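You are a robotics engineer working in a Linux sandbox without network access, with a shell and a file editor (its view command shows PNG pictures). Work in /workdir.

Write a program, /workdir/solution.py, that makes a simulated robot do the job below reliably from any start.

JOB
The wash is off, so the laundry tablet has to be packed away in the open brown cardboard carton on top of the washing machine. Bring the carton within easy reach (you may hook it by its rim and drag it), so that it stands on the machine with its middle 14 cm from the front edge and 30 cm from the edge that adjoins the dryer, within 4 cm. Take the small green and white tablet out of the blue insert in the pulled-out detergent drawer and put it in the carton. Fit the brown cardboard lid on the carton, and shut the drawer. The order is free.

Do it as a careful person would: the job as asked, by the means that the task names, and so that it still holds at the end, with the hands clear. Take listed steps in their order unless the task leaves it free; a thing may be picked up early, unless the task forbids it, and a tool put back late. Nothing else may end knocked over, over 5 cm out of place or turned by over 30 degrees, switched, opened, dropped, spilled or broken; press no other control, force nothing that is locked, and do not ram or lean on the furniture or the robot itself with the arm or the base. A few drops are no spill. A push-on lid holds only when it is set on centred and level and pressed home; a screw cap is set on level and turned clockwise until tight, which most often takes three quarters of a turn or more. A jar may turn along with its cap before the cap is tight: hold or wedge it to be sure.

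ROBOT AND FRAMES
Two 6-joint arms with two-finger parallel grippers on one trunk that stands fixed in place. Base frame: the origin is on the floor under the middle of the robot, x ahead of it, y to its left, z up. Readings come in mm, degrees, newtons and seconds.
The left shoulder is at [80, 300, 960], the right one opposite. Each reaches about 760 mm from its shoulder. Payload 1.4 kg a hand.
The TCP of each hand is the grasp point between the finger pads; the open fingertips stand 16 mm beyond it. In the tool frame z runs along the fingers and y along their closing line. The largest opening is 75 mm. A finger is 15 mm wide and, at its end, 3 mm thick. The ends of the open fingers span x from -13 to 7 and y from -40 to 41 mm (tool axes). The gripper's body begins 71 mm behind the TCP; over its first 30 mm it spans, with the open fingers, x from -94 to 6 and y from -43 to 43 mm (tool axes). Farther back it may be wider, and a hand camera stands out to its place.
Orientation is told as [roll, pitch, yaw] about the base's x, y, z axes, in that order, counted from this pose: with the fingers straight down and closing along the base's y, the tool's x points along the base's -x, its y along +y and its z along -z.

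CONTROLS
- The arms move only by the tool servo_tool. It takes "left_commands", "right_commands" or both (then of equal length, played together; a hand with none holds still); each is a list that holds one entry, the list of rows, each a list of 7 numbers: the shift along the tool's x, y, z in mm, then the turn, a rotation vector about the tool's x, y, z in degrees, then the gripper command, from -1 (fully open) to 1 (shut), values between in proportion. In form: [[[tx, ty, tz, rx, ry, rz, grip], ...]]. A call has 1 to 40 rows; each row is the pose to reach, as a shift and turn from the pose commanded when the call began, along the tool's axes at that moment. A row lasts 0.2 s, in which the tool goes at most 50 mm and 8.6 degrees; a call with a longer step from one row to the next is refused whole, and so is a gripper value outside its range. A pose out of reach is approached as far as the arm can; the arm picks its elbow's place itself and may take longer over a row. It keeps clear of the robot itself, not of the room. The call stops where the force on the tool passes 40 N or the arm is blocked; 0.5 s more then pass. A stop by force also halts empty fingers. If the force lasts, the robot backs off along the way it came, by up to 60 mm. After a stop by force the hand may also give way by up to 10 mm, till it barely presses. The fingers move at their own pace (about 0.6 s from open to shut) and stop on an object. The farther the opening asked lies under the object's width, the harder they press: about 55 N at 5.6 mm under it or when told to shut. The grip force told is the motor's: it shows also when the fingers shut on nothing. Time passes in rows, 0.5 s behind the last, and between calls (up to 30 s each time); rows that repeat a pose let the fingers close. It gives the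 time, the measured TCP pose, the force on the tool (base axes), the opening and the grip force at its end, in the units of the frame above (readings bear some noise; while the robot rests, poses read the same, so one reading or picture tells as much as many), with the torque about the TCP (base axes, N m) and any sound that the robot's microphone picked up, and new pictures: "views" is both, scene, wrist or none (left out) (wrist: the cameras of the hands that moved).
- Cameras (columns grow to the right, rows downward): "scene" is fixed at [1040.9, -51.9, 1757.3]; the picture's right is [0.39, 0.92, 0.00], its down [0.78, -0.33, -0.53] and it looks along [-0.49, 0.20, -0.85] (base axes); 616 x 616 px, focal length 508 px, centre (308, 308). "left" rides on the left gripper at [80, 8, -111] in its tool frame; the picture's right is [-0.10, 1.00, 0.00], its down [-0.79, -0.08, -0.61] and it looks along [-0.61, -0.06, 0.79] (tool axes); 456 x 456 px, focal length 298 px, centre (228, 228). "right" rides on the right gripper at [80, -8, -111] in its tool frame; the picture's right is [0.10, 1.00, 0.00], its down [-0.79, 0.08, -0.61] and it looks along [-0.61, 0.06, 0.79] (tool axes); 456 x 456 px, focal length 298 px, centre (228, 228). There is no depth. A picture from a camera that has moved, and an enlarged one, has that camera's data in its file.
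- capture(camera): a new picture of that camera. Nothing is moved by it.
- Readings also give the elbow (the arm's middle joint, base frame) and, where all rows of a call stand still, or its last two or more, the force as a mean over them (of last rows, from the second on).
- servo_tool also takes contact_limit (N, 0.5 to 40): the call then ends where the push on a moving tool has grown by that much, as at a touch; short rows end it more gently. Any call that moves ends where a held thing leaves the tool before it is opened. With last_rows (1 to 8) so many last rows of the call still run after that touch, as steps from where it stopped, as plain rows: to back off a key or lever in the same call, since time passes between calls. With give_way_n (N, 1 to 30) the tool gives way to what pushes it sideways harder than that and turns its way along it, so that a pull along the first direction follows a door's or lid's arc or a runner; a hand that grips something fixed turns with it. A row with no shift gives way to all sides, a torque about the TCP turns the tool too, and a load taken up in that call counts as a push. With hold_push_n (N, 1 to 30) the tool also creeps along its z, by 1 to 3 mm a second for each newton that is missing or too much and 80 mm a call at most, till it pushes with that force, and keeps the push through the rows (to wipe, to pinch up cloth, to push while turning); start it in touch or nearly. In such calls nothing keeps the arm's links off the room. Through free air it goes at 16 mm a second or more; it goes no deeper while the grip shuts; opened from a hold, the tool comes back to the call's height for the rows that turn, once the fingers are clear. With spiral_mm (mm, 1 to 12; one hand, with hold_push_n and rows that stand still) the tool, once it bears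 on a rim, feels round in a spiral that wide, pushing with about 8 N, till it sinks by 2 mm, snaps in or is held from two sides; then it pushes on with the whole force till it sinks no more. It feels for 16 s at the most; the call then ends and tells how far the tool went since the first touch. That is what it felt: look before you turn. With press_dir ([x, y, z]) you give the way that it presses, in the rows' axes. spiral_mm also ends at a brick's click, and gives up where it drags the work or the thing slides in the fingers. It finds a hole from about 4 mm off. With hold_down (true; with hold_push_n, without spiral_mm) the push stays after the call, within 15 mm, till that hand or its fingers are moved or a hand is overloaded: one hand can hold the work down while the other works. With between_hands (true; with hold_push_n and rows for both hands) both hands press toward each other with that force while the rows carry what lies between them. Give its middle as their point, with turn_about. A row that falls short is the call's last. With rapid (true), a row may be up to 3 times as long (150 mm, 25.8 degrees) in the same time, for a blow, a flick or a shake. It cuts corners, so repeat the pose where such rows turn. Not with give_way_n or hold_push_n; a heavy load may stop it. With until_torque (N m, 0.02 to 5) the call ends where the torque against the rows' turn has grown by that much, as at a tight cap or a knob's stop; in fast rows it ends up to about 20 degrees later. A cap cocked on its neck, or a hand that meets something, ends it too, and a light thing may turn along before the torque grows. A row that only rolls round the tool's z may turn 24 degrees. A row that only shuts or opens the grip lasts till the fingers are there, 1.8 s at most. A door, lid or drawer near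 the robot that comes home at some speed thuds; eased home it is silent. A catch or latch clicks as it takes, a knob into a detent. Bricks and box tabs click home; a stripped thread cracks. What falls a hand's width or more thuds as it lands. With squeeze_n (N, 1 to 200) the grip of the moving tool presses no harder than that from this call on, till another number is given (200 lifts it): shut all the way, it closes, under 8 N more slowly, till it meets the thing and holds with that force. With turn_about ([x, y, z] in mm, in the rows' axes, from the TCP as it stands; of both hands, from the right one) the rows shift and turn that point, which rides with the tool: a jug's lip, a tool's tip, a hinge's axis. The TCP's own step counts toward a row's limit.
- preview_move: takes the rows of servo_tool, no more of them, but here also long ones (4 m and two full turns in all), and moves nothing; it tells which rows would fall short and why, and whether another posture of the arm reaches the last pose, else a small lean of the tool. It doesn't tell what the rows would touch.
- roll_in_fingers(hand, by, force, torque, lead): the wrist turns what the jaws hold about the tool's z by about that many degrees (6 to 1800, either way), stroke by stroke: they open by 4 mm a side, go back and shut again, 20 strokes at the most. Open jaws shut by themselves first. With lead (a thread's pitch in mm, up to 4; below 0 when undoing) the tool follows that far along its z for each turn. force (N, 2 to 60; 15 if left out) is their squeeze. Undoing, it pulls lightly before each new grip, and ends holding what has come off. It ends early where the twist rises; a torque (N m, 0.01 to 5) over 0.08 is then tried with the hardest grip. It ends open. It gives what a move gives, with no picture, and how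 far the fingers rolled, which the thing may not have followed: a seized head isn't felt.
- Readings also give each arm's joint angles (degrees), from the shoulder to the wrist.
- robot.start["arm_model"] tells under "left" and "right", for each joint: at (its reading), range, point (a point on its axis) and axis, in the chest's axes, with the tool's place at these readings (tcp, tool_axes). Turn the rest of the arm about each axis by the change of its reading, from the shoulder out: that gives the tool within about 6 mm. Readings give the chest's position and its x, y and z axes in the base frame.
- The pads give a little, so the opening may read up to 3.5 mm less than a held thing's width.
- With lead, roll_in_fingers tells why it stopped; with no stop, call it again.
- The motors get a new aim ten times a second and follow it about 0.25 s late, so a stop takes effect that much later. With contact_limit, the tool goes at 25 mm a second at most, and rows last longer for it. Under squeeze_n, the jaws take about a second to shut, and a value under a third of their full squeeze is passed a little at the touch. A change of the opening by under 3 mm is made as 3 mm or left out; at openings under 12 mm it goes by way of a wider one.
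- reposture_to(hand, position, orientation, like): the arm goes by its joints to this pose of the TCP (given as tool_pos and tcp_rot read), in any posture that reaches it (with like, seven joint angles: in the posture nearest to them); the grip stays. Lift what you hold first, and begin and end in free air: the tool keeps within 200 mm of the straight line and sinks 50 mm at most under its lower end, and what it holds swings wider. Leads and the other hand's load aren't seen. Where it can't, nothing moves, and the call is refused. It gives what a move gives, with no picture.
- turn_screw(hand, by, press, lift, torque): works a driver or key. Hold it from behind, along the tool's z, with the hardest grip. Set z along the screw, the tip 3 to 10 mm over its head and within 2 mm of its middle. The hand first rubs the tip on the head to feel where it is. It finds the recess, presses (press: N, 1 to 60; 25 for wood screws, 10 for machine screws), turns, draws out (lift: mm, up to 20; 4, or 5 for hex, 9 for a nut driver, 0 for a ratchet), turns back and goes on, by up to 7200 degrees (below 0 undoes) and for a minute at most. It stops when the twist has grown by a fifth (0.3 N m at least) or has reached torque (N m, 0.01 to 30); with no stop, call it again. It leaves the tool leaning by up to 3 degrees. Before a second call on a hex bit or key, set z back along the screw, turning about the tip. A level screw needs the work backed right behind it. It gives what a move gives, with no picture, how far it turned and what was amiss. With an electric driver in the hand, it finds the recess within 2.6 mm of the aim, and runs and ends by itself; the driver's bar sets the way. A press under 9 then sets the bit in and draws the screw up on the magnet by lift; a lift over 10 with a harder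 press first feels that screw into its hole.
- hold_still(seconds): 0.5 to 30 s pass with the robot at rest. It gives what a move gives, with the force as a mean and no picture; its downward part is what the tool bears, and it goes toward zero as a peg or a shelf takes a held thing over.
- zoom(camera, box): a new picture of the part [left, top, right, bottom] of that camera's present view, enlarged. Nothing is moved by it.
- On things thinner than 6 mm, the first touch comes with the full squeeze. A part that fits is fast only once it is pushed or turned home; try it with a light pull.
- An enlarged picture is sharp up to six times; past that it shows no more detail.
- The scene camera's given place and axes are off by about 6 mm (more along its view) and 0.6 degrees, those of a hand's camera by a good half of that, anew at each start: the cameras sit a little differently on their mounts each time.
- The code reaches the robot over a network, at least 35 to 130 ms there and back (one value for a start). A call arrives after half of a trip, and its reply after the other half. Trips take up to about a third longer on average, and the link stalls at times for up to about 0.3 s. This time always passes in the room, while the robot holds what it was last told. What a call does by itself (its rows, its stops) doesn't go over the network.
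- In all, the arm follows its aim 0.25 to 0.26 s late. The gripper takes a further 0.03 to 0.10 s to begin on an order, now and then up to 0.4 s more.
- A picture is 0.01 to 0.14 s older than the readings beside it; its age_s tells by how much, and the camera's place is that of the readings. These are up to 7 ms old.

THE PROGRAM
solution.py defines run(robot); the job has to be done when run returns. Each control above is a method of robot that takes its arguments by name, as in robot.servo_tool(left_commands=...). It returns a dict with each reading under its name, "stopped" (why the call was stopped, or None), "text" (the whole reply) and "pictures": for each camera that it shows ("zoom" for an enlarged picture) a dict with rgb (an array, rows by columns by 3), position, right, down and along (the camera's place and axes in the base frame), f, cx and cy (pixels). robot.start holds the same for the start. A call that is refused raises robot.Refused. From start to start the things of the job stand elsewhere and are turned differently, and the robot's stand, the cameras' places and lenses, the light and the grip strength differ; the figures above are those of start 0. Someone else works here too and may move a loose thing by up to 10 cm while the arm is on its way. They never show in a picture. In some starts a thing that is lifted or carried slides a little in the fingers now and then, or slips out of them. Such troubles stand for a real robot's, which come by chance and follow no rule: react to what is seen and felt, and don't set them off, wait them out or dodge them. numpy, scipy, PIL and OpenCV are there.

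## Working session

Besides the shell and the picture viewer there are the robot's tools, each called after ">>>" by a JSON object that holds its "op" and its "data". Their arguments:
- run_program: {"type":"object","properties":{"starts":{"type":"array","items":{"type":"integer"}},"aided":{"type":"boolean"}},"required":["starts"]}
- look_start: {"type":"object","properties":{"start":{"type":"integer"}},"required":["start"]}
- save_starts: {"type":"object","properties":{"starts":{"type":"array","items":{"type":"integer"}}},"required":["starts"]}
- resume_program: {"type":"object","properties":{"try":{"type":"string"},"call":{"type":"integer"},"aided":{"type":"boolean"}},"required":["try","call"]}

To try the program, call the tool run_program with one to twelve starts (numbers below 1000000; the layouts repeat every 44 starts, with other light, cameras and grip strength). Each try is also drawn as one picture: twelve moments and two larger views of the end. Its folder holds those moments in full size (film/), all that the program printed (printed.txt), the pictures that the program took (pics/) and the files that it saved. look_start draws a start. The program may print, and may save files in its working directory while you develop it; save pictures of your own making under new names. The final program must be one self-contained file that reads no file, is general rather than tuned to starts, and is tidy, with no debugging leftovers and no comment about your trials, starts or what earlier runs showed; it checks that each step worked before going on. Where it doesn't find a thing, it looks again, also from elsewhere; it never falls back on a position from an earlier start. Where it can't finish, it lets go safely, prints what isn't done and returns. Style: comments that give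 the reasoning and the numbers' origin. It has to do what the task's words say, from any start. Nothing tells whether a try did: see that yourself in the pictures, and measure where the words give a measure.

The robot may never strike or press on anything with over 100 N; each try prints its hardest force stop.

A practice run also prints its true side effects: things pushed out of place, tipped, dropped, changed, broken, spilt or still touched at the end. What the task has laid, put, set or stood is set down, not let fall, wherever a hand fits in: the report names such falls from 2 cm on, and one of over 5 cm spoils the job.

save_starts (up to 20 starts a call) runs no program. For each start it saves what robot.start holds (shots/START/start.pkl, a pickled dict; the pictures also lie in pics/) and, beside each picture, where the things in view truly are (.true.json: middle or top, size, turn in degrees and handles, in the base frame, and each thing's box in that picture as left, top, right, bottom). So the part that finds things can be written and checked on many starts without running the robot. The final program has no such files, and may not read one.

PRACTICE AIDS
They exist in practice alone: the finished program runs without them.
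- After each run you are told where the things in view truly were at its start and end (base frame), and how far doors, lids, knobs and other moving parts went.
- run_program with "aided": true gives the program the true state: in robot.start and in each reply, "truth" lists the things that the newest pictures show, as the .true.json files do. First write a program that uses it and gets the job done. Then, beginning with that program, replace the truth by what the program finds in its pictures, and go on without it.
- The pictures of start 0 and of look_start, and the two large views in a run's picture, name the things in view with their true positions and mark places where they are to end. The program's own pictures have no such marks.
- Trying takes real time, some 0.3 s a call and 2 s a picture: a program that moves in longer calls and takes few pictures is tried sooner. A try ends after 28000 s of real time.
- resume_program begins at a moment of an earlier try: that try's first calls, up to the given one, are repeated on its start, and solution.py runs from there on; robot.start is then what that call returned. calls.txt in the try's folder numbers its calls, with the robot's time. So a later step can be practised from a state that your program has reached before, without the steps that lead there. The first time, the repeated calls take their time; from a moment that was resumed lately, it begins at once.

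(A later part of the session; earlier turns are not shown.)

```bash
cd /workdir; ls; ls runs | tail -30; wc -l src/*.py; cat src/10_head.py src/20_arm.py
```

```text
dev
pics
runs
shots
solution.py
src
start0
011_start0
011_start1
012_start0
012_start1
012_start21
012_start3
012_start4
012_start5
013_start1
014_start1
015_start1
016_start1
017_start1
018_start0
018_start18
018_start2
018_start27
018_start5
018_start9
019_start9
020_start9
021_start9
022_start13
022_start14
022_start18
022_start21
022_start3
022_start38
022_start5
022_start9
   159 src/10_head.py
   126 src/20_arm.py
   340 src/30_vision.py
   160 src/40_motion.py
   368 src/50_scene.py
   379 src/60_plan.py
   442 src/70_job.py
  1974 total
"""Pack the laundry tablet away in the carton on the washing machine.

The scene camera finds the machine, the carton, the lid, the soap and the tablet by fitting
their outlines to the picture.  Every hand pose is then chosen by a search over a kinematic
and a collision model of the arms, so nothing depends on where the robot stands.

The lid is wider than the grip and lies closed side up.  It is therefore slid part way over an
edge of the machine and taken there between its top and the foot of its skirt.  It has only 1 mm
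of play on the carton, less than the soft arms can keep to, so the carton itself guides it: the
lid is laid on overhanging toward the hand, drawn sideways against one wall till its skirt falls
over the other too, and then pushed home like a sliding lid.

Lengths are in mm and angles in degrees.  A pose is a 4 x 4 matrix; stacks of them are worked
on at once.
"""
import itertools
from collections import namedtuple
from contextlib import contextmanager, suppress

import cv2
import numpy as np
from scipy.ndimage import gaussian_filter1d
from scipy.spatial.transform import Rotation

# Outer sizes of the loose things; each thing's frame lies at its middle.
CARTON = np.array([192.0, 132.0, 96.0])
LID = np.array([200.0, 140.0, 25.0])
SOAP = np.array([80.0, 52.0, 28.0])
TABLET = np.array([40.0, 28.0, 18.0])
CARD = 3.0                                  # thickness of the cardboard
BEVEL = 1.8                                 # its folds are round, so a top face ends this much sooner

# The machine's frame lies on the floor under the middle of the pulled-out insert; x runs along
# the front toward the dryer and y toward the wall.  Figures are triangulated from pictures.
TOP = 850.0                                 # height of the machine's top
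RIM = TOP + CARTON[2]
LEFT, RIGHT, FRONT, BACK = -103.0, 473.0, 85.0, 554.0
SHOULDER = 98.0                             # the front edge is rounded; the flat top begins here
WALL = 600.0
INSERT_FLOOR, INSERT_RIM, INSERT_HALF = 745.0, 791.0, 55.0
PANEL_FACE, PANEL_TOP, PANEL_HALF = -83.0, 819.0, 85.0      # the open drawer's front
DRAWER_TRAVEL = 170.0
GOAL = np.array([RIGHT + 6 - 300, SHOULDER + 140])          # 6: that edge is rounded too
GOAL_TOLERANCE = 40.0

# The robot's own cross beam, and its camera pole and column (x, radius, from z, to z).
BEAM = np.array([[-80.0, -434.0, 793.0], [161.0, 434.0, 859.0]])
POSTS = ((-46.0, 26.0, 900.0, 1400.0), (0.0, 85.0, 300.0, 600.0))
HANDS = ("left", "right")


class Setback(Exception):
    """A step didn't work out; the job looks again and plans anew."""


class Stopped(Setback):
    """A move was cut short by a force, or by the loss of what was held."""


class Unseen(Setback):
    """Something isn't to be seen; the arms make way for another look."""


# ---------------------------------------------------------------- poses

def shift(x=0.0, y=0.0, z=0.0):
    x, y, z = np.broadcast_arrays(x, y, z)
    pose = np.tile(np.eye(4), x.shape + (1, 1))
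    pose[..., :3, 3] = np.stack([x, y, z], -1)
    return pose


def turn(axis, angle):
    angle = np.radians(angle)
    i, j = {"x": (1, 2), "y": (2, 0), "z": (0, 1)}[axis]
    pose = np.tile(np.eye(4), np.shape(angle) + (1, 1))
    pose[..., i, i] = pose[..., j, j] = np.cos(angle)
    pose[..., j, i] = np.sin(angle)
    pose[..., i, j] = -np.sin(angle)
    return pose


def moved(vector):
    return shift(*np.moveaxis(np.asarray(vector, float), -1, 0))


def standing(x, y, z, yaw):
    return shift(x, y, z) @ turn("z", yaw)


def inverse(pose):
    back = np.swapaxes(pose, -1, -2).copy()
    back[..., 3, :3] = 0
    back[..., :3, 3] = -np.einsum("...ji,...j->...i", pose[..., :3, :3], pose[..., :3, 3])
    return back


def placed(pose, points):
    return np.asarray(points, float) @ np.swapaxes(pose[..., :3, :3], -1, -2) + pose[..., None, :3, 3]


def nudged(pose, step):
    """The pose shifted by step[:3] and turned about its own origin by step[3:], in base axes."""
    out = pose.copy()
    out[:3, :3] = Rotation.from_rotvec(step[3:], degrees=True).as_matrix() @ pose[:3, :3]
    out[:3, 3] += step[:3]
    return out


def step_between(a, b):
    spin = Rotation.from_matrix(b[:3, :3] @ a[:3, :3].T).as_rotvec(degrees=True)
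    return np.concatenate([b[:3, 3] - a[:3, 3], spin])


def yaw_of(pose):
    return np.degrees(np.arctan2(pose[..., 1, 0], pose[..., 0, 0]))


def tilt_of(pose):
    return np.degrees(np.arccos(np.clip(pose[..., 2, 2], -1, 1)))


def wrapped(angle, period=360.0):
    return (angle + period / 2) % period - period / 2


def norm(vectors):
    return np.linalg.norm(vectors, axis=-1)


def combinations(*axes):
    return [grid.ravel() for grid in np.meshgrid(*axes, indexing="ij")]


def corners(size):
    return np.array(list(itertools.product((-0.5, 0.5), repeat=3))) * size


DOWN = np.diag([-1.0, 1.0, -1.0, 1.0])      # the tool's axes at roll, pitch, yaw = 0


def pointing(heading, dip, roll=0.0):
    """Tool axes with the fingers along a heading, dipped below the level and rolled about z."""
    return turn("z", heading) @ turn("y", np.subtract(dip, 90)) @ DOWN @ turn("z", roll)


SEAT = shift(z=(CARTON[2] - LID[2]) / 2 + CARD)             # the seated lid in the carton's frame
SKIRT = LID[2] - CARD


def askew(fall, offset, lift=0.0):
    """The lid off its seat, in the carton's frame; fall and offset are level vectors.

    It slopes by fall across the carton and lies lift above the rim at its lowest side or corner.
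    """
    slope = np.degrees(np.arctan(fall / (CARTON - np.abs(offset))))
    corner = np.sign(fall) * CARTON / 2 + [0, 0, LID[2] / 2 - CARD]
    return (SEAT @ moved(corner + [0, 0, lift]) @ turn("y", slope[..., 0]) @ turn("x", -slope[..., 1])
            @ moved(offset - corner))
# ---------------------------------------------------------------- the arm's model

# Link lengths and offsets, read off robot.start["arm_model"].
UPPER_ARM, FOREARM, FOREARM_BEND, WRIST_LINK = 264.0, 252.2, 13.8, 74.2
HAND_LENGTH, FINGER_OFFSET, SHOULDER_OFFSET = 166.0, 44.6, 20.0
TIP = 16.0                                  # the fingertips stand this far beyond the TCP
WIDEST = 75.0
HAND_CAMERA = shift(80, 0, -111) @ turn("y", -38) @ turn("z", 90)       # in the tool's frame
# Joints as used here: swing, shoulder, elbow, wrist pitch, wrist yaw, roll; left-turning for
# both arms.  The elbow stays bent and the wrist yaw short of its singular ends.
JOINT_LOW = np.array([-140.0, -80.0, 32.0, -88.0, -76.0, -118.0])
JOINT_HIGH = np.array([140.0, 118.0, 170.0, 88.0, 76.0, 118.0])


def arm_base(hand):
    return np.array([60.0, 300.0 if hand == "left" else -300.0, 960.0])


def bearing(hand, point):
    away = point - arm_base(hand)
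    return np.degrees(np.arctan2(away[..., 1], away[..., 0]))


def arm_frames(hand, joints):
    """Frames at the elbow, the wrist's pitch axis, its yaw axis and the TCP."""
    swing, shoulder, elbow, pitch, yaw, roll = np.moveaxis(joints, -1, 0)
    at_elbow = (moved(arm_base(hand)) @ turn("z", swing) @ shift(SHOULDER_OFFSET)
                @ turn("y", shoulder) @ shift(z=UPPER_ARM))
    at_pitch = at_elbow @ turn("y", elbow - FOREARM_BEND) @ shift(z=FOREARM)
    at_yaw = at_pitch @ turn("y", pitch + FOREARM_BEND) @ shift(z=WRIST_LINK)
    tool = at_yaw @ turn("x", -yaw) @ turn("z", roll) @ shift(FINGER_OFFSET, 0, HAND_LENGTH)
    return at_elbow, at_pitch, at_yaw, tool


def arm_joints(hand, tool):
    """The joints for a tool pose (elbow up); a pose out of reach gives a straight elbow."""
    wrist = placed(tool, [[-FINGER_OFFSET, 0, -HAND_LENGTH]])[..., 0, :] - arm_base(hand)
    swing = np.degrees(np.arctan2(wrist[..., 1], wrist[..., 0]))
    local = turn("z", -swing) @ tool
    yaw = np.degrees(np.arcsin(np.clip(local[..., 1, 2], -1, 1)))
    slope = np.arctan2(local[..., 0, 2], local[..., 2, 2]) % (2 * np.pi)
    out = norm(wrist[..., :2]) - SHOULDER_OFFSET - WRIST_LINK * np.sin(slope)
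    up = wrist[..., 2] - WRIST_LINK * np.cos(slope)
    bend = np.arccos(np.clip((out ** 2 + up ** 2 - UPPER_ARM ** 2 - FOREARM ** 2)
                             / (2 * UPPER_ARM * FOREARM), -1, 1))
    shoulder = np.degrees(np.arctan2(out, up) - np.arctan2(FOREARM * np.sin(bend),
                                                           UPPER_ARM + FOREARM * np.cos(bend)))
    elbow, slope = np.degrees(bend) + FOREARM_BEND, np.degrees(slope)
    roll = yaw_of(turn("x", yaw) @ turn("y", -slope) @ local)
    return np.stack([swing, shoulder, elbow, slope - shoulder - elbow, yaw, roll], -1)


def joint_slack(joints):
    return np.minimum(joints - JOINT_LOW, JOINT_HIGH - joints).min(-1)


# The hand as balls (x, y, z, radius) in the tool's frame, sized from enlarged pictures.  A finger
# is a flat plate inside and a wedge outside; its y counts from the inner face.
FINGER_BALLS = np.array([[-1, 2, 13, 3], [-3, 4, 4, 5], [0, 6, -8, 6], [-11, 5, -8, 6],
                         [-2, 8, -22, 8], [-19, 6, -22, 7], [-4, 10, -36, 10], [-30, 7, -37, 9],
                         [-5, 13, -52, 12], [-30, 10, -52, 11], [-55, 8, -53, 10], [-82, 7, -56, 10]], float)
BODY_BALLS = np.array([[x, y, -78, 17] for x in (-10, -44, -78) for y in (-27, 27)]
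                      + [[-45, 0, z, 32] for z in (-105, -140, -175)]
                      + [[10, 0, -122, 10], [35, 0, -122, 10], [58, 0, -122, 10], [84, 0, -122, 19]], float)
FINGERS = range(2 * len(FINGER_BALLS))      # where these lie among an arm's balls
FINGER_ENDS = [i + k * len(FINGER_BALLS) for k in (0, 1) for i in range(6)]


def hand_balls(gap):
    finger = FINGER_BALLS + [0, gap / 2, 0, 0]
    return np.vstack([finger, finger * [1, -1, 1, 1], BODY_BALLS])


def arm_balls(hand, joints, gap):
    """Centres and radii of the balls that fill the hand and the arm."""
    at_elbow, at_pitch, at_yaw, tool = arm_frames(hand, joints)
    parts = [(tool, hand_balls(gap)),
             (at_yaw, np.array([[-62, 0, -5, 44.0]])),
             (at_pitch, np.array([[0, 0, 0, 46], [0, 0, -65, 36], [0, 0, -125, 38], [0, 0, -185, 42.0]])),
             (at_elbow, np.array([[0, 0, 0, 58], [0, 0, -70, 40], [0, 0, -140, 38.0]]))]
    return (np.concatenate([placed(frame, balls[:, :3]) for frame, balls in parts], -2),
            np.concatenate([balls[:, 3] for _, balls in parts]))


# ---------------------------------------------------------------- obstacles

def block(low, high, frame=np.eye(4)):
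    """An obstacle: the pose of a box's middle and its size."""
    low, high = np.array(low, float), np.array(high, float)
    return frame @ moved((low + high) / 2), high - low


def hollow(pose, size, wall):
    """The four walls and the floor of an open box."""
    x, y, z = size / 2
    return [block(low, high, pose) for low, high in (
        ((-x, -y, -z), (wall - x, y, z)), ((x - wall, -y, -z), (x, y, z)),
        ((-x, -y, -z), (x, wall - y, z)), ((-x, y - wall, -z), (x, y, z)),
        ((-x, -y, -z), (x, y, wall - z)))]


def distance_to(blocks, points):
    """Distance of points (..., n, 3) from the nearest block, negative inside."""
    flat = np.ascontiguousarray(np.insert(np.float32(points).reshape(-1, 3), 3, 1, 1).T)
    nearest = np.full(flat.shape[1], np.inf, np.float32)
    for pose, size in blocks:
        over = np.abs(np.float32(inverse(pose)[:3]) @ flat) - np.float32(size[:, None] / 2)
        distance = np.sqrt((np.maximum(over, 0) ** 2).sum(0)) + np.minimum(over.max(0), 0)
        nearest = np.minimum(nearest, distance)
    return nearest.reshape(points.shape[:-1])


def hand_room(tools, blocks, gap, skip=()):
    """The least distance of the hand alone from the blocks."""
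    balls = np.delete(hand_balls(gap), list(skip), 0)
    return (distance_to(blocks, placed(tools, balls[:, :3])) - balls[:, 3]).min(-1)


def footprint_gap(pose_a, size_a, pose_b, size_b):
    """The widest gap along any side's normal between two upright boxes, negative if they overlap."""
    gaps = []
    for one, size, other, other_size in ((pose_a, size_a, pose_b, size_b), (pose_b, size_b, pose_a, size_a)):
        seen = inverse(one) @ other
        reach = np.abs(seen[..., :2, :3]) @ (other_size / 2)
        gaps.append((np.abs(seen[..., :2, 3]) - reach - size[:2] / 2).max(-1))
    return np.maximum(*gaps)
```

```bash
cd /workdir; cat src/40_motion.py
```

```text
# ---------------------------------------------------------------- moving

def tight(margin, roomy):
    """The cost of a margin: 0 from roomy on, 10 at none, infinite below."""
    return np.where(margin >= 0, 10 * np.maximum(1 - margin / roomy, 0) ** 2, np.inf)


class Link:
    """The robot, and its latest readings."""

    def __init__(self, robot):
        self.robot, self.readings = robot, robot.start

    def call(self, name, **arguments):
        try:
            reply = getattr(self.robot, name)(**arguments)
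        except self.robot.Refused as refusal:
            raise Setback(f"{name} was refused: {refusal}")
        if "left_tool_pos" in reply:
            self.readings = reply
        return reply


class Arm:
    """One arm.  Rows count from the commanded pose, which isn't read back, so it is kept here."""

    def __init__(self, link, hand):
        self.link, self.hand = link, hand
        self.aim, self.gap = self.pose, min(self.opening, WIDEST)
        self.load = np.zeros((0, 4))        # balls in the tool's frame that fill what is carried
        self.trail = [self.aim]             # the poses commanded since the hand was last in free air

    @property
    def pose(self):
        roll, pitch, yaw = self.link.readings[self.hand + "_tcp_rot"]
        return (moved(self.link.readings[self.hand + "_tool_pos"])
                @ turn("z", yaw) @ turn("y", pitch) @ turn("x", roll) @ DOWN)

    @property
    def opening(self):
        return self.link.readings[self.hand + "_finger_gap"]

    @property
    def force(self):
        return np.array(self.link.readings[self.hand + "_wrist_force"])

    def balls(self):
        return arm_balls(self.hand, arm_joints(self.hand, self.pose), self.opening)

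    def play(self, poses, **options):
        """Runs through the poses, one a row, and gives the last reply."""
        for first in range(0, len(poses), 40):
            part = np.array(poses[first:first + 40])
            steps = inverse(self.aim) @ part
            rows = np.column_stack([steps[:, :3, 3], Rotation.from_matrix(steps[:, :3, :3]).as_rotvec(degrees=True),
                                    np.full(len(part), 1 - 2 * self.gap / WIDEST)])
            reply = self.link.call("servo_tool", **{self.hand + "_commands": [rows.tolist()]}, **options)
            self.aim = part[-1]
            if reply["stopped"]:
                self.aim = self.pose
                raise Stopped(reply["stopped"])
            self.trail += list(part)
            if "out of reach" in reply["text"] and norm(self.aim[:3, 3] - self.pose[:3, 3]) > 15:
                self.aim = self.pose
        return reply

    def glide(self, *goals, pace=10.0):
        """Goes straight from pose to pose, by pace mm a row at most."""
        poses = [self.aim]
        for goal in goals:
            start, step = poses[-1], step_between(poses[-1], goal)
            count = int(max(norm(step[:3]) / pace, norm(step[3:]) / min(pace / 4, 7))) + 1
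            poses += [nudged(start, step * (i + 1) / count) for i in range(count)]
        return self.play(poses[1:])

    def offset(self, goal):
        """The command for a goal near by: it keeps the present lead of the command over the tool."""
        return nudged(goal, step_between(self.pose, self.aim))

    def settle(self, goal, within=2.5):
        """Takes out what the soft joints left over; far out and loaded they sag by up to 25 mm."""
        for _ in range(3):
            miss = step_between(self.pose, goal)
            if norm(miss[:3]) < within and norm(miss[3:]) < within / 2:
                return
            aim = nudged(self.aim, 0.85 * miss)
            lead = aim[:3, 3] - goal[:3, 3]
            self.glide(moved(lead * (32 / max(norm(lead), 32) - 1)) @ aim)
        if norm(goal[:3, 3] - self.pose[:3, 3]) > 13:
            raise Setback("something holds the hand back")

    def reach(self, *goals):
        """Goes slowly through poses near by and settles on the last."""
        self.glide(*(self.offset(goal) for goal in goals), pace=8)
        self.settle(goals[-1])

    def grip(self, gap, **options):
        self.gap = gap
        return self.play([self.aim], **options)

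    def clearance(self, joints, blocks, gap=None, skip=()):
        """The least distance of the arm, and of its load, from the blocks."""
        centres, radii = arm_balls(self.hand, joints, self.gap if gap is None else gap)
        radii[list(skip)] = -1000
        if len(self.load):
            centres = np.concatenate([centres, placed(arm_frames(self.hand, joints)[3], self.load[:, :3])], -2)
            radii = np.concatenate([radii, self.load[:, 3]])
        return (distance_to(blocks, centres) - radii).min(-1)

    def rate(self, paths, blocks, gap, spare, slack=0.0, skip=()):
        """A cost for each path (..., poses, 4, 4): 0 if it is roomy, infinite if it can't be run.

        It needs spare mm to all blocks and slack degrees to all joint limits.
        """
        joints = arm_joints(self.hand, paths)
        free = joint_slack(joints).min(-1) - slack
        able = (free > 0) & (np.abs(np.diff(joints, axis=-2)).max((-2, -1), initial=0) < 70)
        cost = np.where(able, tight(free, 20), np.inf)
        if blocks and able.any():
            cost[able] += tight(self.clearance(joints[able], blocks, gap, skip).min(-1) - spare, 15)
        return cost

    def routes(self, start, goal):
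        """Ways from joints to joints, the likeliest first: direct, over the top, then at random."""
        lift = np.array([0, -1.0, 0, 0, 0, 0])
        for a, b in sorted(itertools.product((0, 5, 10, 18, 30, 45), repeat=2), key=sum):
            yield np.array([start, start + a * lift, goal + b * lift, goal])
        rng = np.random.default_rng(0)
        for width in np.linspace(5, 35, 400):
            yield np.array([start, *(end + width * (lift + 0.7 * rng.normal(size=6)) for end in (start, goal)), goal])

    def travel(self, goal, blocks, pace=36.0):
        """Goes to a pose through free air, with 18 mm to spare except near the two ends."""
        ends = arm_joints(self.hand, np.array([self.aim, goal]))
        spare = self.clearance(ends, blocks)
        low, high = np.minimum(JOINT_LOW, ends.min(0)), np.maximum(JOINT_HIGH, ends.max(0))
        for route in self.routes(*ends):
            route = np.clip(route, low, high)
            joints = np.concatenate([np.linspace(a, b, int(np.abs(b - a).max() / 1.5) + 2)
                                     for a, b in zip(route, route[1:])])
            poses = arm_frames(self.hand, joints)[3]
            way = np.cumsum(np.append(0, norm(np.diff(poses[:, :3, 3], axis=0))))
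            needed = np.minimum(18, np.minimum(spare[0] + 0.15 * way, spare[1] + 0.15 * (way[-1] - way)) - 3)
            if (self.clearance(joints, blocks) >= needed).all():
                break
        else:
            raise Setback(f"the {self.hand} arm has no clear way")
        rows = []
        for a, b in zip(route, route[1:]):
            count = 1
            while np.abs(b - a).max() > 1e-6:
                leg = arm_frames(self.hand, np.linspace(a, b, count + 1))[3]
                steps = np.array([step_between(p, q) for p, q in zip(leg, leg[1:])])
                if norm(steps[:, :3]).max() < pace and norm(steps[:, 3:]).max() < pace / 4.5:
                    rows += [*leg[1:], leg[-1]]             # the repeated row keeps the corner
                    break
                count += 1
        if rows:
            self.play(rows)
        self.trail = [self.aim]
```

```bash
cd /workdir; cat src/70_job.py
```

```text
# ---------------------------------------------------------------- the job

CARD_SQUEEZE, LID_SQUEEZE, TABLET_SQUEEZE = 15.0, 22.0, 20.0    # N; gentle, yet well over the weights
# How far a fingertip is commanded into the lid; the soft arm presses with about 0.7 N for each mm.
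SLIDE_DEPTH, HOME_DEPTH = 12.0, 16.0
DRAWER_PUSH = 34.0                          # N; a catch takes 25 at the most, the joints' friction 8
MOST_STEPS, MOST_SETBACKS, MOST_SHOVES = 30, 8, 6          # the job needs about 8 steps when all goes well


def within_reach(plan, what):
    if not np.isfinite(plan.cost):
        raise Setback(f"neither hand can reach {what}")
    return plan


class Job:
    """Looks, picks the step that is due, does it, and looks again, till nothing is left."""

    def __init__(self, robot):
        self.link = Link(robot)
        self.arms = {hand: Arm(self.link, hand) for hand in HANDS}
        self.scene = Scene(self.link, self.arms)
        self.planner = Planner(self.scene, self.arms)
        self.rests, self.stance = {}, 0
        self.ready = self.pressed = False
        self.slide_depth, self.shoves, self.last_side = SLIDE_DEPTH, 0, np.zeros(3)

    # -- deciding

    def next_step(self):
        """The step that is due, with its arguments; None when the job is done."""
        scene = self.scene
        if not scene.packed:
            return (self.seek_tablet,) if scene.tablet is None else self.packing_step()
        if scene.drawer_out:
            return self.shut_drawer, within_reach(self.planner.push_drawer(), "the drawer")
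        return self.closing_step() if scene.covered else self.covering_step()

    def as_far_as_can(self, action, way, plan_for):
        """A step for the whole way, else for its first part; the rest follows with a new grip."""
        for end in () if way is None else (len(way), 8, 6, 4):
            plan = plan_for(way[:end])
            if np.isfinite(plan.cost):
                return action, plan, way[:end]
        return None

    def carton_step(self, way):
        return self.as_far_as_can(self.drag_carton, way, self.planner.drag)

    def lid_step(self, way):
        return self.as_far_as_can(self.slide_lid, way, self.planner.slide)

    def packing_step(self):
        scene, planner = self.scene, self.planner
        picks = [planner.pick_tablet(arm, scene.tablet) for arm in self.arms.values()]
        picks = [pick for pick in picks if np.isfinite(pick[0].cost)]
        # A lid far out is fetched first, since the carton at its goal may bar the way to it.
        if min(norm(scene.lid[:2, 3] - arm_base(hand)[:2]) for hand in HANDS) > 620:
            step = self.lid_step(planner.clearing_way())
            if step:
                return step
        costs = [plan.cost + planner.put_tablet(plan.arm, scene.carton, width + 16).cost for plan, width, _ in picks]
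        if min(costs, default=np.inf) < np.inf:
            return (self.pack_tablet, *picks[np.argmin(costs)])
        step = picks and self.carton_step(planner.packing_way([(plan.arm, width + 16) for plan, width, _ in picks]))
        if not step and picks:
            step = self.relay_step(*min(picks, key=lambda pick: pick[0].cost))
        step = step or self.lid_step(planner.clearing_way())
        if not step:
            raise Setback("no way is found to bring tablet and carton together")
        return step

    def relay_step(self, plan, width, play):
        """Where one hand reaches the tablet and only the other the carton, it is passed by way of the top."""
        scene, planner = self.scene, self.planner
        other = next(arm for arm in self.arms.values() if arm is not plan.arm)
        relay = planner.relay_tablet(plan, width + 16, other)
        if relay is None or norm(relay[-1, :3, 3] - scene.tablet[:3, 3]) < 40:
            return None
        if planner.put_tablet(other, scene.carton, TABLET[0] + 16).cost < np.inf:
            return self.pack_tablet, plan, width, play, relay
        return self.carton_step(planner.packing_way([(other, TABLET[0] + 16)], relay))

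    def covering_step(self):
        scene = self.scene

        def carton_way(to, lid):
            return scene.way(scene.carton, to, CARTON, (lid, LID))

        def lid_way(to, carton):
            return scene.way(scene.lid, to, LID, (carton, CARTON))

        for pick, grasp, lid, carton in itertools.islice(self.planner.lid_plans(), 150):
            # Where both have to move, one goes first, past the other, which must then have a way too.
            step = None
            if lid is None and carton is None:
                step = self.put_lid_on, pick, grasp
            elif lid is not None and (carton is None or carton_way(carton, lid) is not None):
                step = self.lid_step(lid_way(lid, scene.carton))
            if not step and carton is not None and (lid is None or lid_way(lid, carton) is not None):
                step = self.carton_step(carton_way(carton, scene.lid))
            if step and self.planner.lay_lid(pick.arm, grasp, scene.carton if carton is None else carton) is not None:
                return step
        raise Setback("no way is found to put the lid on")

    def closing_step(self):
        scene, planner = self.scene, self.planner
        if not scene.seated:
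            return self.seating_step()
        if not self.pressed:
            return self.press_lid, within_reach(planner.slide((scene.carton @ SEAT)[None]), "the lid")
        off = scene.off_goal(scene.carton)
        # Once it has been moved shut, the carton is left alone wherever it is surely good enough.
        if off < (GOOD_ENOUGH if self.shoves else NEAR_GOAL):
            return None
        self.shoves += 1
        seat = scene.carton @ SEAT
        goal = planner.on_machine(*GOAL[:, None], seat[2, 3], yaw_of(seat))[0]
        step = self.lid_step(scene.way(seat, goal, LID, None)) if self.shoves <= MOST_SHOVES else None
        if step is None and off > GOOD_ENOUGH:
            raise Setback("no way is found to bring the shut carton to its place")
        return step

    def seating_step(self):
        scene = self.scene
        offset = (inverse(scene.carton) @ scene.lid)[:3, 3]
        # Lying level on the rim, the lid has to go in from where it overhangs.
        sides = scene.low_sides() or [np.sign(offset[i]) * np.eye(3)[i] for i in (0, 1)]
        options = [(self.planner.nudge(scene.carton, scene.lid, side, max(side @ offset, 0) + 10), side) for side in sides]
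        # Two low sides take turns, since one may jam the other.
        plan, side = min(options, key=lambda option: option[0].cost + 100 * (option[1] @ self.last_side > 0))
        self.last_side = side
        step = (self.nudge_lid, plan, side) if plan.cost < np.inf else self.lid_step(self.planner.seating_way(sides))
        if not step:
            raise Setback("neither hand can reach the lid's low side")
        return step

    # -- between the steps

    def stand_back(self):
        """Folds the arms away, out of the camera's sight; another stance gives it another view."""
        for arm in self.arms.values():
            if arm.hand not in self.rests:
                self.rests[arm.hand] = self.planner.rest(arm)
            rest = self.rests[arm.hand][3 * self.stance % len(self.rests[arm.hand])]
            if norm(step_between(arm.aim, rest)) > 1:
                arm.travel(rest, self.scene.blocks(arm))

    def get_bearings(self):
        """The hands start low over the things; they rise by the shoulder alone before they swing."""
        scene = self.scene
        for arm in self.arms.values():
            joints = arm_joints(arm.hand, arm.aim)
            joints[1] = max(joints[1] - 14, -40)
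            arm.glide(arm_frames(arm.hand, joints)[3], pace=25)
        if scene.locate():
            scene.sight_things(scene.overview)
            self.stand_back()
            self.ready = scene.locate()
        if not self.ready:
            raise Unseen("the machine with its open drawer isn't to be seen")

    @contextmanager
    def visit(self, arm, before, gap, leave):
        """Brings the hand before a thing and, whatever happens there, takes it away empty."""
        arm.grip(gap)
        arm.travel(before, self.scene.blocks(arm))
        try:
            yield
        finally:
            if arm.gap != gap:
                arm.grip(gap)
            arm.glide(leave(arm.aim), pace=15)

    # -- the steps

    def seek_tablet(self):
        """Where the scene camera can't see the tablet, a hand's camera looks from above."""
        scene = self.scene
        hidden = scene.overview.on_level(scene.overview.pixels(scene.carton[:3, 3] + [0, 0, 70]), TOP)
        places = [scene.insert, scene.carton[:3, 3] - [0, 0, 30], hidden, scene.insert + 45 * scene.machine[:3, 1]]
        for place in places:
            plan = self.planner.peek(place)
            if np.isfinite(plan.cost):
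                plan.arm.grip(WIDEST)
                plan.arm.travel(plan.poses[0], scene.blocks(plan.arm))
                scene.note_tablet(scene.sight_tablet(scene.hand_view(plan.arm)))
                if scene.tablet is not None:
                    return
        raise Unseen("the tablet isn't to be seen")

    def drag_carton(self, plan, way):
        arm, scene = plan.arm, self.scene
        before, on = plan.poses[:2]
        with self.visit(arm, before, WALL_GAP, lambda tool: backed(tool, 55, 14)):
            if not scene.carton_stands_still():
                raise Setback("the carton has been moved")
            arm.settle(before)
            arm.reach(on)
            arm.grip(0, squeeze_n=CARD_SQUEEZE)
            held = way @ inverse(way[0]) @ arm.pose
            scene.carton = way[-1]
            arm.glide(*(arm.offset(pose) for pose in held), pace=14)
            arm.settle(held[-1], within=4)
            # The closing fingers have shifted the carton by the arm's error, so the camera sees it home.
            for _ in range(2):
                now = scene.measure(way[-1], CARTON, SLID_SPREAD, [(scene.lid, LID)])
                if now is None or not 5 < displacement(now, way[-1]) < 60:
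                    break
                arm.reach(way[-1] @ inverse(levelled(now, CARTON)) @ arm.pose)

    @contextmanager
    def pressing(self, plan, depth):
        """A fingertip bears on the lid, commanded so far into it; yields the commands for its way."""
        arm, scene = plan.arm, self.scene
        before, *touch, _ = plan.poses
        with self.visit(arm, before, 0, lambda tool: shift(z=depth + 34) @ tool):
            if not scene.lid_stands_still():
                raise Setback("the lid has been moved")
            arm.reach(shift(z=14) @ touch[0])
            commands = [shift(z=-depth) @ arm.offset(pose) for pose in touch]
            arm.glide(commands[0], pace=7)
            lead = arm.aim[:3, 3] - arm.pose[:3, 3]
            yield commands
            # The arm is still bent by the friction and would fling the lid on as the finger lifts.
            arm.glide(moved((arm.pose[:3, 3] + lead - arm.aim[:3, 3]) * [1, 1, 0]) @ arm.aim, pace=12)

    def slide_lid(self, plan, way):
        """Slides the lid, and the carton if it is on that.  It lags, so the camera sees it home."""
        arm, scene = plan.arm, self.scene
        with self.pressing(plan, self.slide_depth) as commands:
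            for _ in range(4):
                start, was = arm.pose[:3, 3], scene.lid[:3, 3]
                arm.glide(*commands, pace=12)
                step = (arm.pose[:3, 3] - start) * [1, 1, 0]
                if not scene.follow_lid(step) or norm(scene.lid[:3, 3] - was) < 0.6 * norm(step) - 5:
                    self.slide_depth = min(self.slide_depth + 6, 30)       # the finger slipped
                    break
                miss = (way[-1, :3, 3] - scene.lid[:3, 3]) * [1, 1, 0]
                if not 5 < norm(miss) < 70:
                    break
                commands = [moved(miss) @ arm.aim]

    def nudge_lid(self, plan, side):
        """Pushes a low skirt in, by strokes, till the one opposite drops or the carton goes along instead."""
        arm, scene = plan.arm, self.scene
        start, level = scene.carton, not scene.low_sides()
        inward = -start[:3, :3] @ side
        clear, close, _ = plan.poses
        with self.visit(arm, clear, NUDGE_GAP, lambda tool: moved(-35 * inward) @ tool):
            if not scene.lid_stands_still():
                raise Setback("the lid has been moved")
            arm.settle(clear)
            arm.glide(arm.offset(close), pace=8)
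            for _ in range(5):
                # The skirt rises as it goes in; fingers that kept their height would jam it.
                stroke = max((scene.carton[:3, 3] - scene.lid[:3, 3]) @ inward, 0) + 8
                arm.glide(moved(stroke * (inward + [0, 0, 0.2])) @ arm.aim, pace=8)
                if not scene.measure_covered([scene.carton]) or scene.seated or displacement(scene.carton, start) > 12:
                    break
                print("stroke", round(stroke), (inverse(scene.carton) @ scene.lid)[:3, 3].round(), round(tilt_of(scene.lid), 1))
                if not level and not any(low @ side > 0 for low in scene.low_sides()):
                    break

    def press_lid(self, plan):
        with self.pressing(plan, HOME_DEPTH):
            self.pressed = True

    @contextmanager
    def carrying(self, arm, poses, width, squeeze, blocks):
        """Takes a thing by the poses (before, on, lifted); if its step fails, the thing is put back."""
        before, on, lifted = poses
        gap = arm.gap
        arm.reach(on)
        before, on, lifted = arm.offset(before), arm.aim, arm.offset(lifted)
        try:
            arm.grip(0, squeeze_n=squeeze)
            if abs(arm.opening - width) > 7:
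                raise Setback("the fingers missed")
            arm.glide(lifted)
        except Setback:
            arm.grip(gap)
            arm.glide(before)
            raise
        try:
            arm.trail = [arm.aim]
            yield
        except Setback:
            arm.glide(*arm.trail[::-1], pace=20)
            if arm.gap == 0 and arm.opening > 8:
                arm.travel(lifted, blocks(), pace=25)
                arm.glide(on)
                arm.grip(gap)
                arm.glide(before)
            raise
        finally:
            arm.load = arm.load[:0]

    def pack_tablet(self, plan, width, play, relay=None):
        """Takes the tablet to the carton, or by the poses of a relay to where the other hand can get it."""
        arm, scene = plan.arm, self.scene
        down = self.planner.put_tablet(arm, scene.carton, width + 16).poses if relay is None else relay
        expected, scene.tablet = scene.tablet, None
        arm.grip(width + play)
        arm.travel(plan.poses[0], scene.blocks(arm))
        arm.settle(plan.poses[0])
        # The hand's camera shares the hand's error, so it tells best where the fingers must go.
        seen = scene.sight_tablet(scene.hand_view(arm))
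        if seen is None or norm(seen[:3, 3] - expected[:3, 3]) > 28:
            raise Setback("the tablet isn't where it was")
        fix = moved(seen[:3, 3] - expected[:3, 3])
        print("hand fix", fix[:2, 3].round(1), wrapped(yaw_of(seen) - yaw_of(expected), 180).round())
        above, near, on = fix @ plan.poses
        entry, *down = fix @ down
        arm.reach(above, near)
        with self.carrying(arm, (above, on, above), width, TABLET_SQUEEZE, lambda: scene.blocks(arm)):
            arm.load = np.array([[0, 0, TIP - 7, 20.0]])
            arm.travel(entry, scene.blocks(arm), pace=28)
            if not scene.carton_stands_still():
                scene.find_carton()
                raise Setback("the carton has been moved")
            arm.settle(entry)
            arm.reach(*down)
            scene.packed = relay is None and arm.opening > 8
            arm.grip(width + 14)
            arm.glide(*(arm.offset(pose) for pose in [*down[-2::-1], entry]), pace=12)

    def shut_drawer(self, plan):
        """Pushes the drawer in, and on till its catch is heard or the push is firm."""
        arm, scene = plan.arm, self.scene
        before, *_, home = plan.poses
        inward = scene.machine[:3, 1]
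        with self.visit(arm, before, 0, lambda tool: moved(-45 * inward) @ arm.offset(arm.pose)):
            arm.settle(before)
            at_home = arm.offset(home)
            # Fingers that point along the runners are stiff, so the robot's own force stop may come first.
            with suppress(Stopped):
                reply = arm.glide(moved(-22 * inward) @ at_home, pace=9)
                for _ in range(22):
                    short = (home[:3, 3] - arm.pose[:3, 3]) @ inward
                    if norm(arm.force) > DRAWER_PUSH or ("heard" in reply and short < 20):
                        break
                    # The soft arm swerves under the push, so half of that is taken out at each step.
                    swerve = step_between(arm.pose, home)
                    swerve[:3] -= (swerve[:3] @ inward) * inward
                    step = 3 if norm(arm.force) > 24 else 6
                    reply = arm.glide(moved(step * inward) @ nudged(arm.aim, swerve / 2), pace=4)
            short = (home[:3, 3] - arm.pose[:3, 3]) @ inward
            print("drawer", short.round(1), arm.force.round(1))
            arm.glide(moved(-max(short + 10, 0) * inward) @ at_home)
            # The readings may be 15 mm off, and after a stop the hand gives way by 10.
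            scene.drawer_out = 0 if short < 28 else short

    def put_lid_on(self, pick, grasp):
        arm, scene = pick.arm, self.scene
        grasps, outs, _ = self.planner.lid_grasps
        self.pressed = False
        arm.grip(LID_GAP)
        arm.travel(pick.poses[0], scene.blocks(arm))
        if not scene.lid_stands_still():
            raise Setback("the lid has been moved")
        arm.settle(pick.poses[0])
        with self.carrying(arm, pick.poses, LID[2], LID_SQUEEZE, lambda: scene.blocks(arm, lid=False)):
            lid = scene.measure_held(arm.pose, inverse(grasps[grasp]), others=[(scene.carton, CARTON)])
            lids, held = self.hold_over_carton(arm, grasp, inverse(arm.pose) @ lid)
            _, down, drawn, level = lids @ inverse(held)
            arm.reach(shift(z=24) @ down)
            arm.glide(*(arm.offset(pose) for pose in (down, drawn, level)), pace=5)
            arm.grip(WIDEST)
            arm.glide(moved(50 * lids[-1, :3, :3] @ outs[grasp]) @ arm.aim, pace=8)
            scene.lid = lids[-1]

    def hold_over_carton(self, arm, grasp, held):
        """Carries the lid to where the carton now is; gives its poses from there on, and that in the hand."""
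        scene = self.scene
        x, y = combinations(np.linspace(-82, 82, 8), np.linspace(-52, 52, 6))
        for _ in range(3):
            lids = self.planner.lay_lid(arm, grasp, scene.carton)
            if lids is None:
                break
            # The load is taken thicker than it is, since the arm sags on its way.
            arm.load = np.insert(placed(held, np.stack([x, y, 0 * x], -1)), 3, 27, 1)
            arm.travel(shift(z=15) @ lids[0] @ inverse(held), scene.blocks(arm, lid=False), pace=25)
            arm.reach(lids[0] @ inverse(held))
            # The arm's error changes with its posture, so the lid is measured again where it counts.
            lid = scene.measure_held(arm.pose, held, behind=[(scene.carton, CARTON)])
            print("held change", step_between(arm.pose @ held, lid).round(1))
            held = inverse(arm.pose) @ lid
            if scene.carton_stands_still([(lid, LID)], within=7):
                return lids, held
            scene.find_carton(lid)
            # An open carton is easily fetched back, a shut one isn't; but the lid needs its place to wait in.
            if (scene.off_stage(scene.carton) > 25 and scene.beyond_goal(scene.carton) > -20
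                    and footprint_gap(scene.carton, CARTON, scene.lid, LID) > 12):
                break
        raise Setback("the carton has been moved too far to put the lid on")

    # -- all of it

    def advance(self):
        """Looks and does one step; tells whether there was one left."""
        scene = self.scene
        if not self.ready:
            self.get_bearings()
        self.stand_back()
        scene.survey()
        scene.check_drawer()
        if not scene.covered:
            scene.find_tablet()
        step = self.next_step()
        if step is not None:
            action, *arguments = step
            action(*arguments)
        return step is not None

    def work(self):
        setbacks = 0
        for _ in range(MOST_STEPS):
            try:
                if not self.advance():
                    break
            except Setback as setback:
                print("Setback:", setback)
                setbacks += 1
                self.stance += isinstance(setback, Unseen)
                if setbacks == MOST_SETBACKS:
                    break
        else:
            self.stand_back()
        self.report()

    def report(self):
        scene = self.scene
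        placed_well = scene.carton is not None and scene.off_goal(scene.carton) < GOAL_TOLERANCE
        parts = (("the tablet isn't in the carton", scene.packed), ("the drawer isn't shut", not scene.drawer_out),
                 ("the lid isn't home", self.pressed and scene.seated), ("the carton isn't in its place", placed_well))
        missing = [words for words, done in parts if not done]
        print("Not done: " + "; ".join(missing) if missing else "Done.")


def run(robot):
    Job(robot).work()
```

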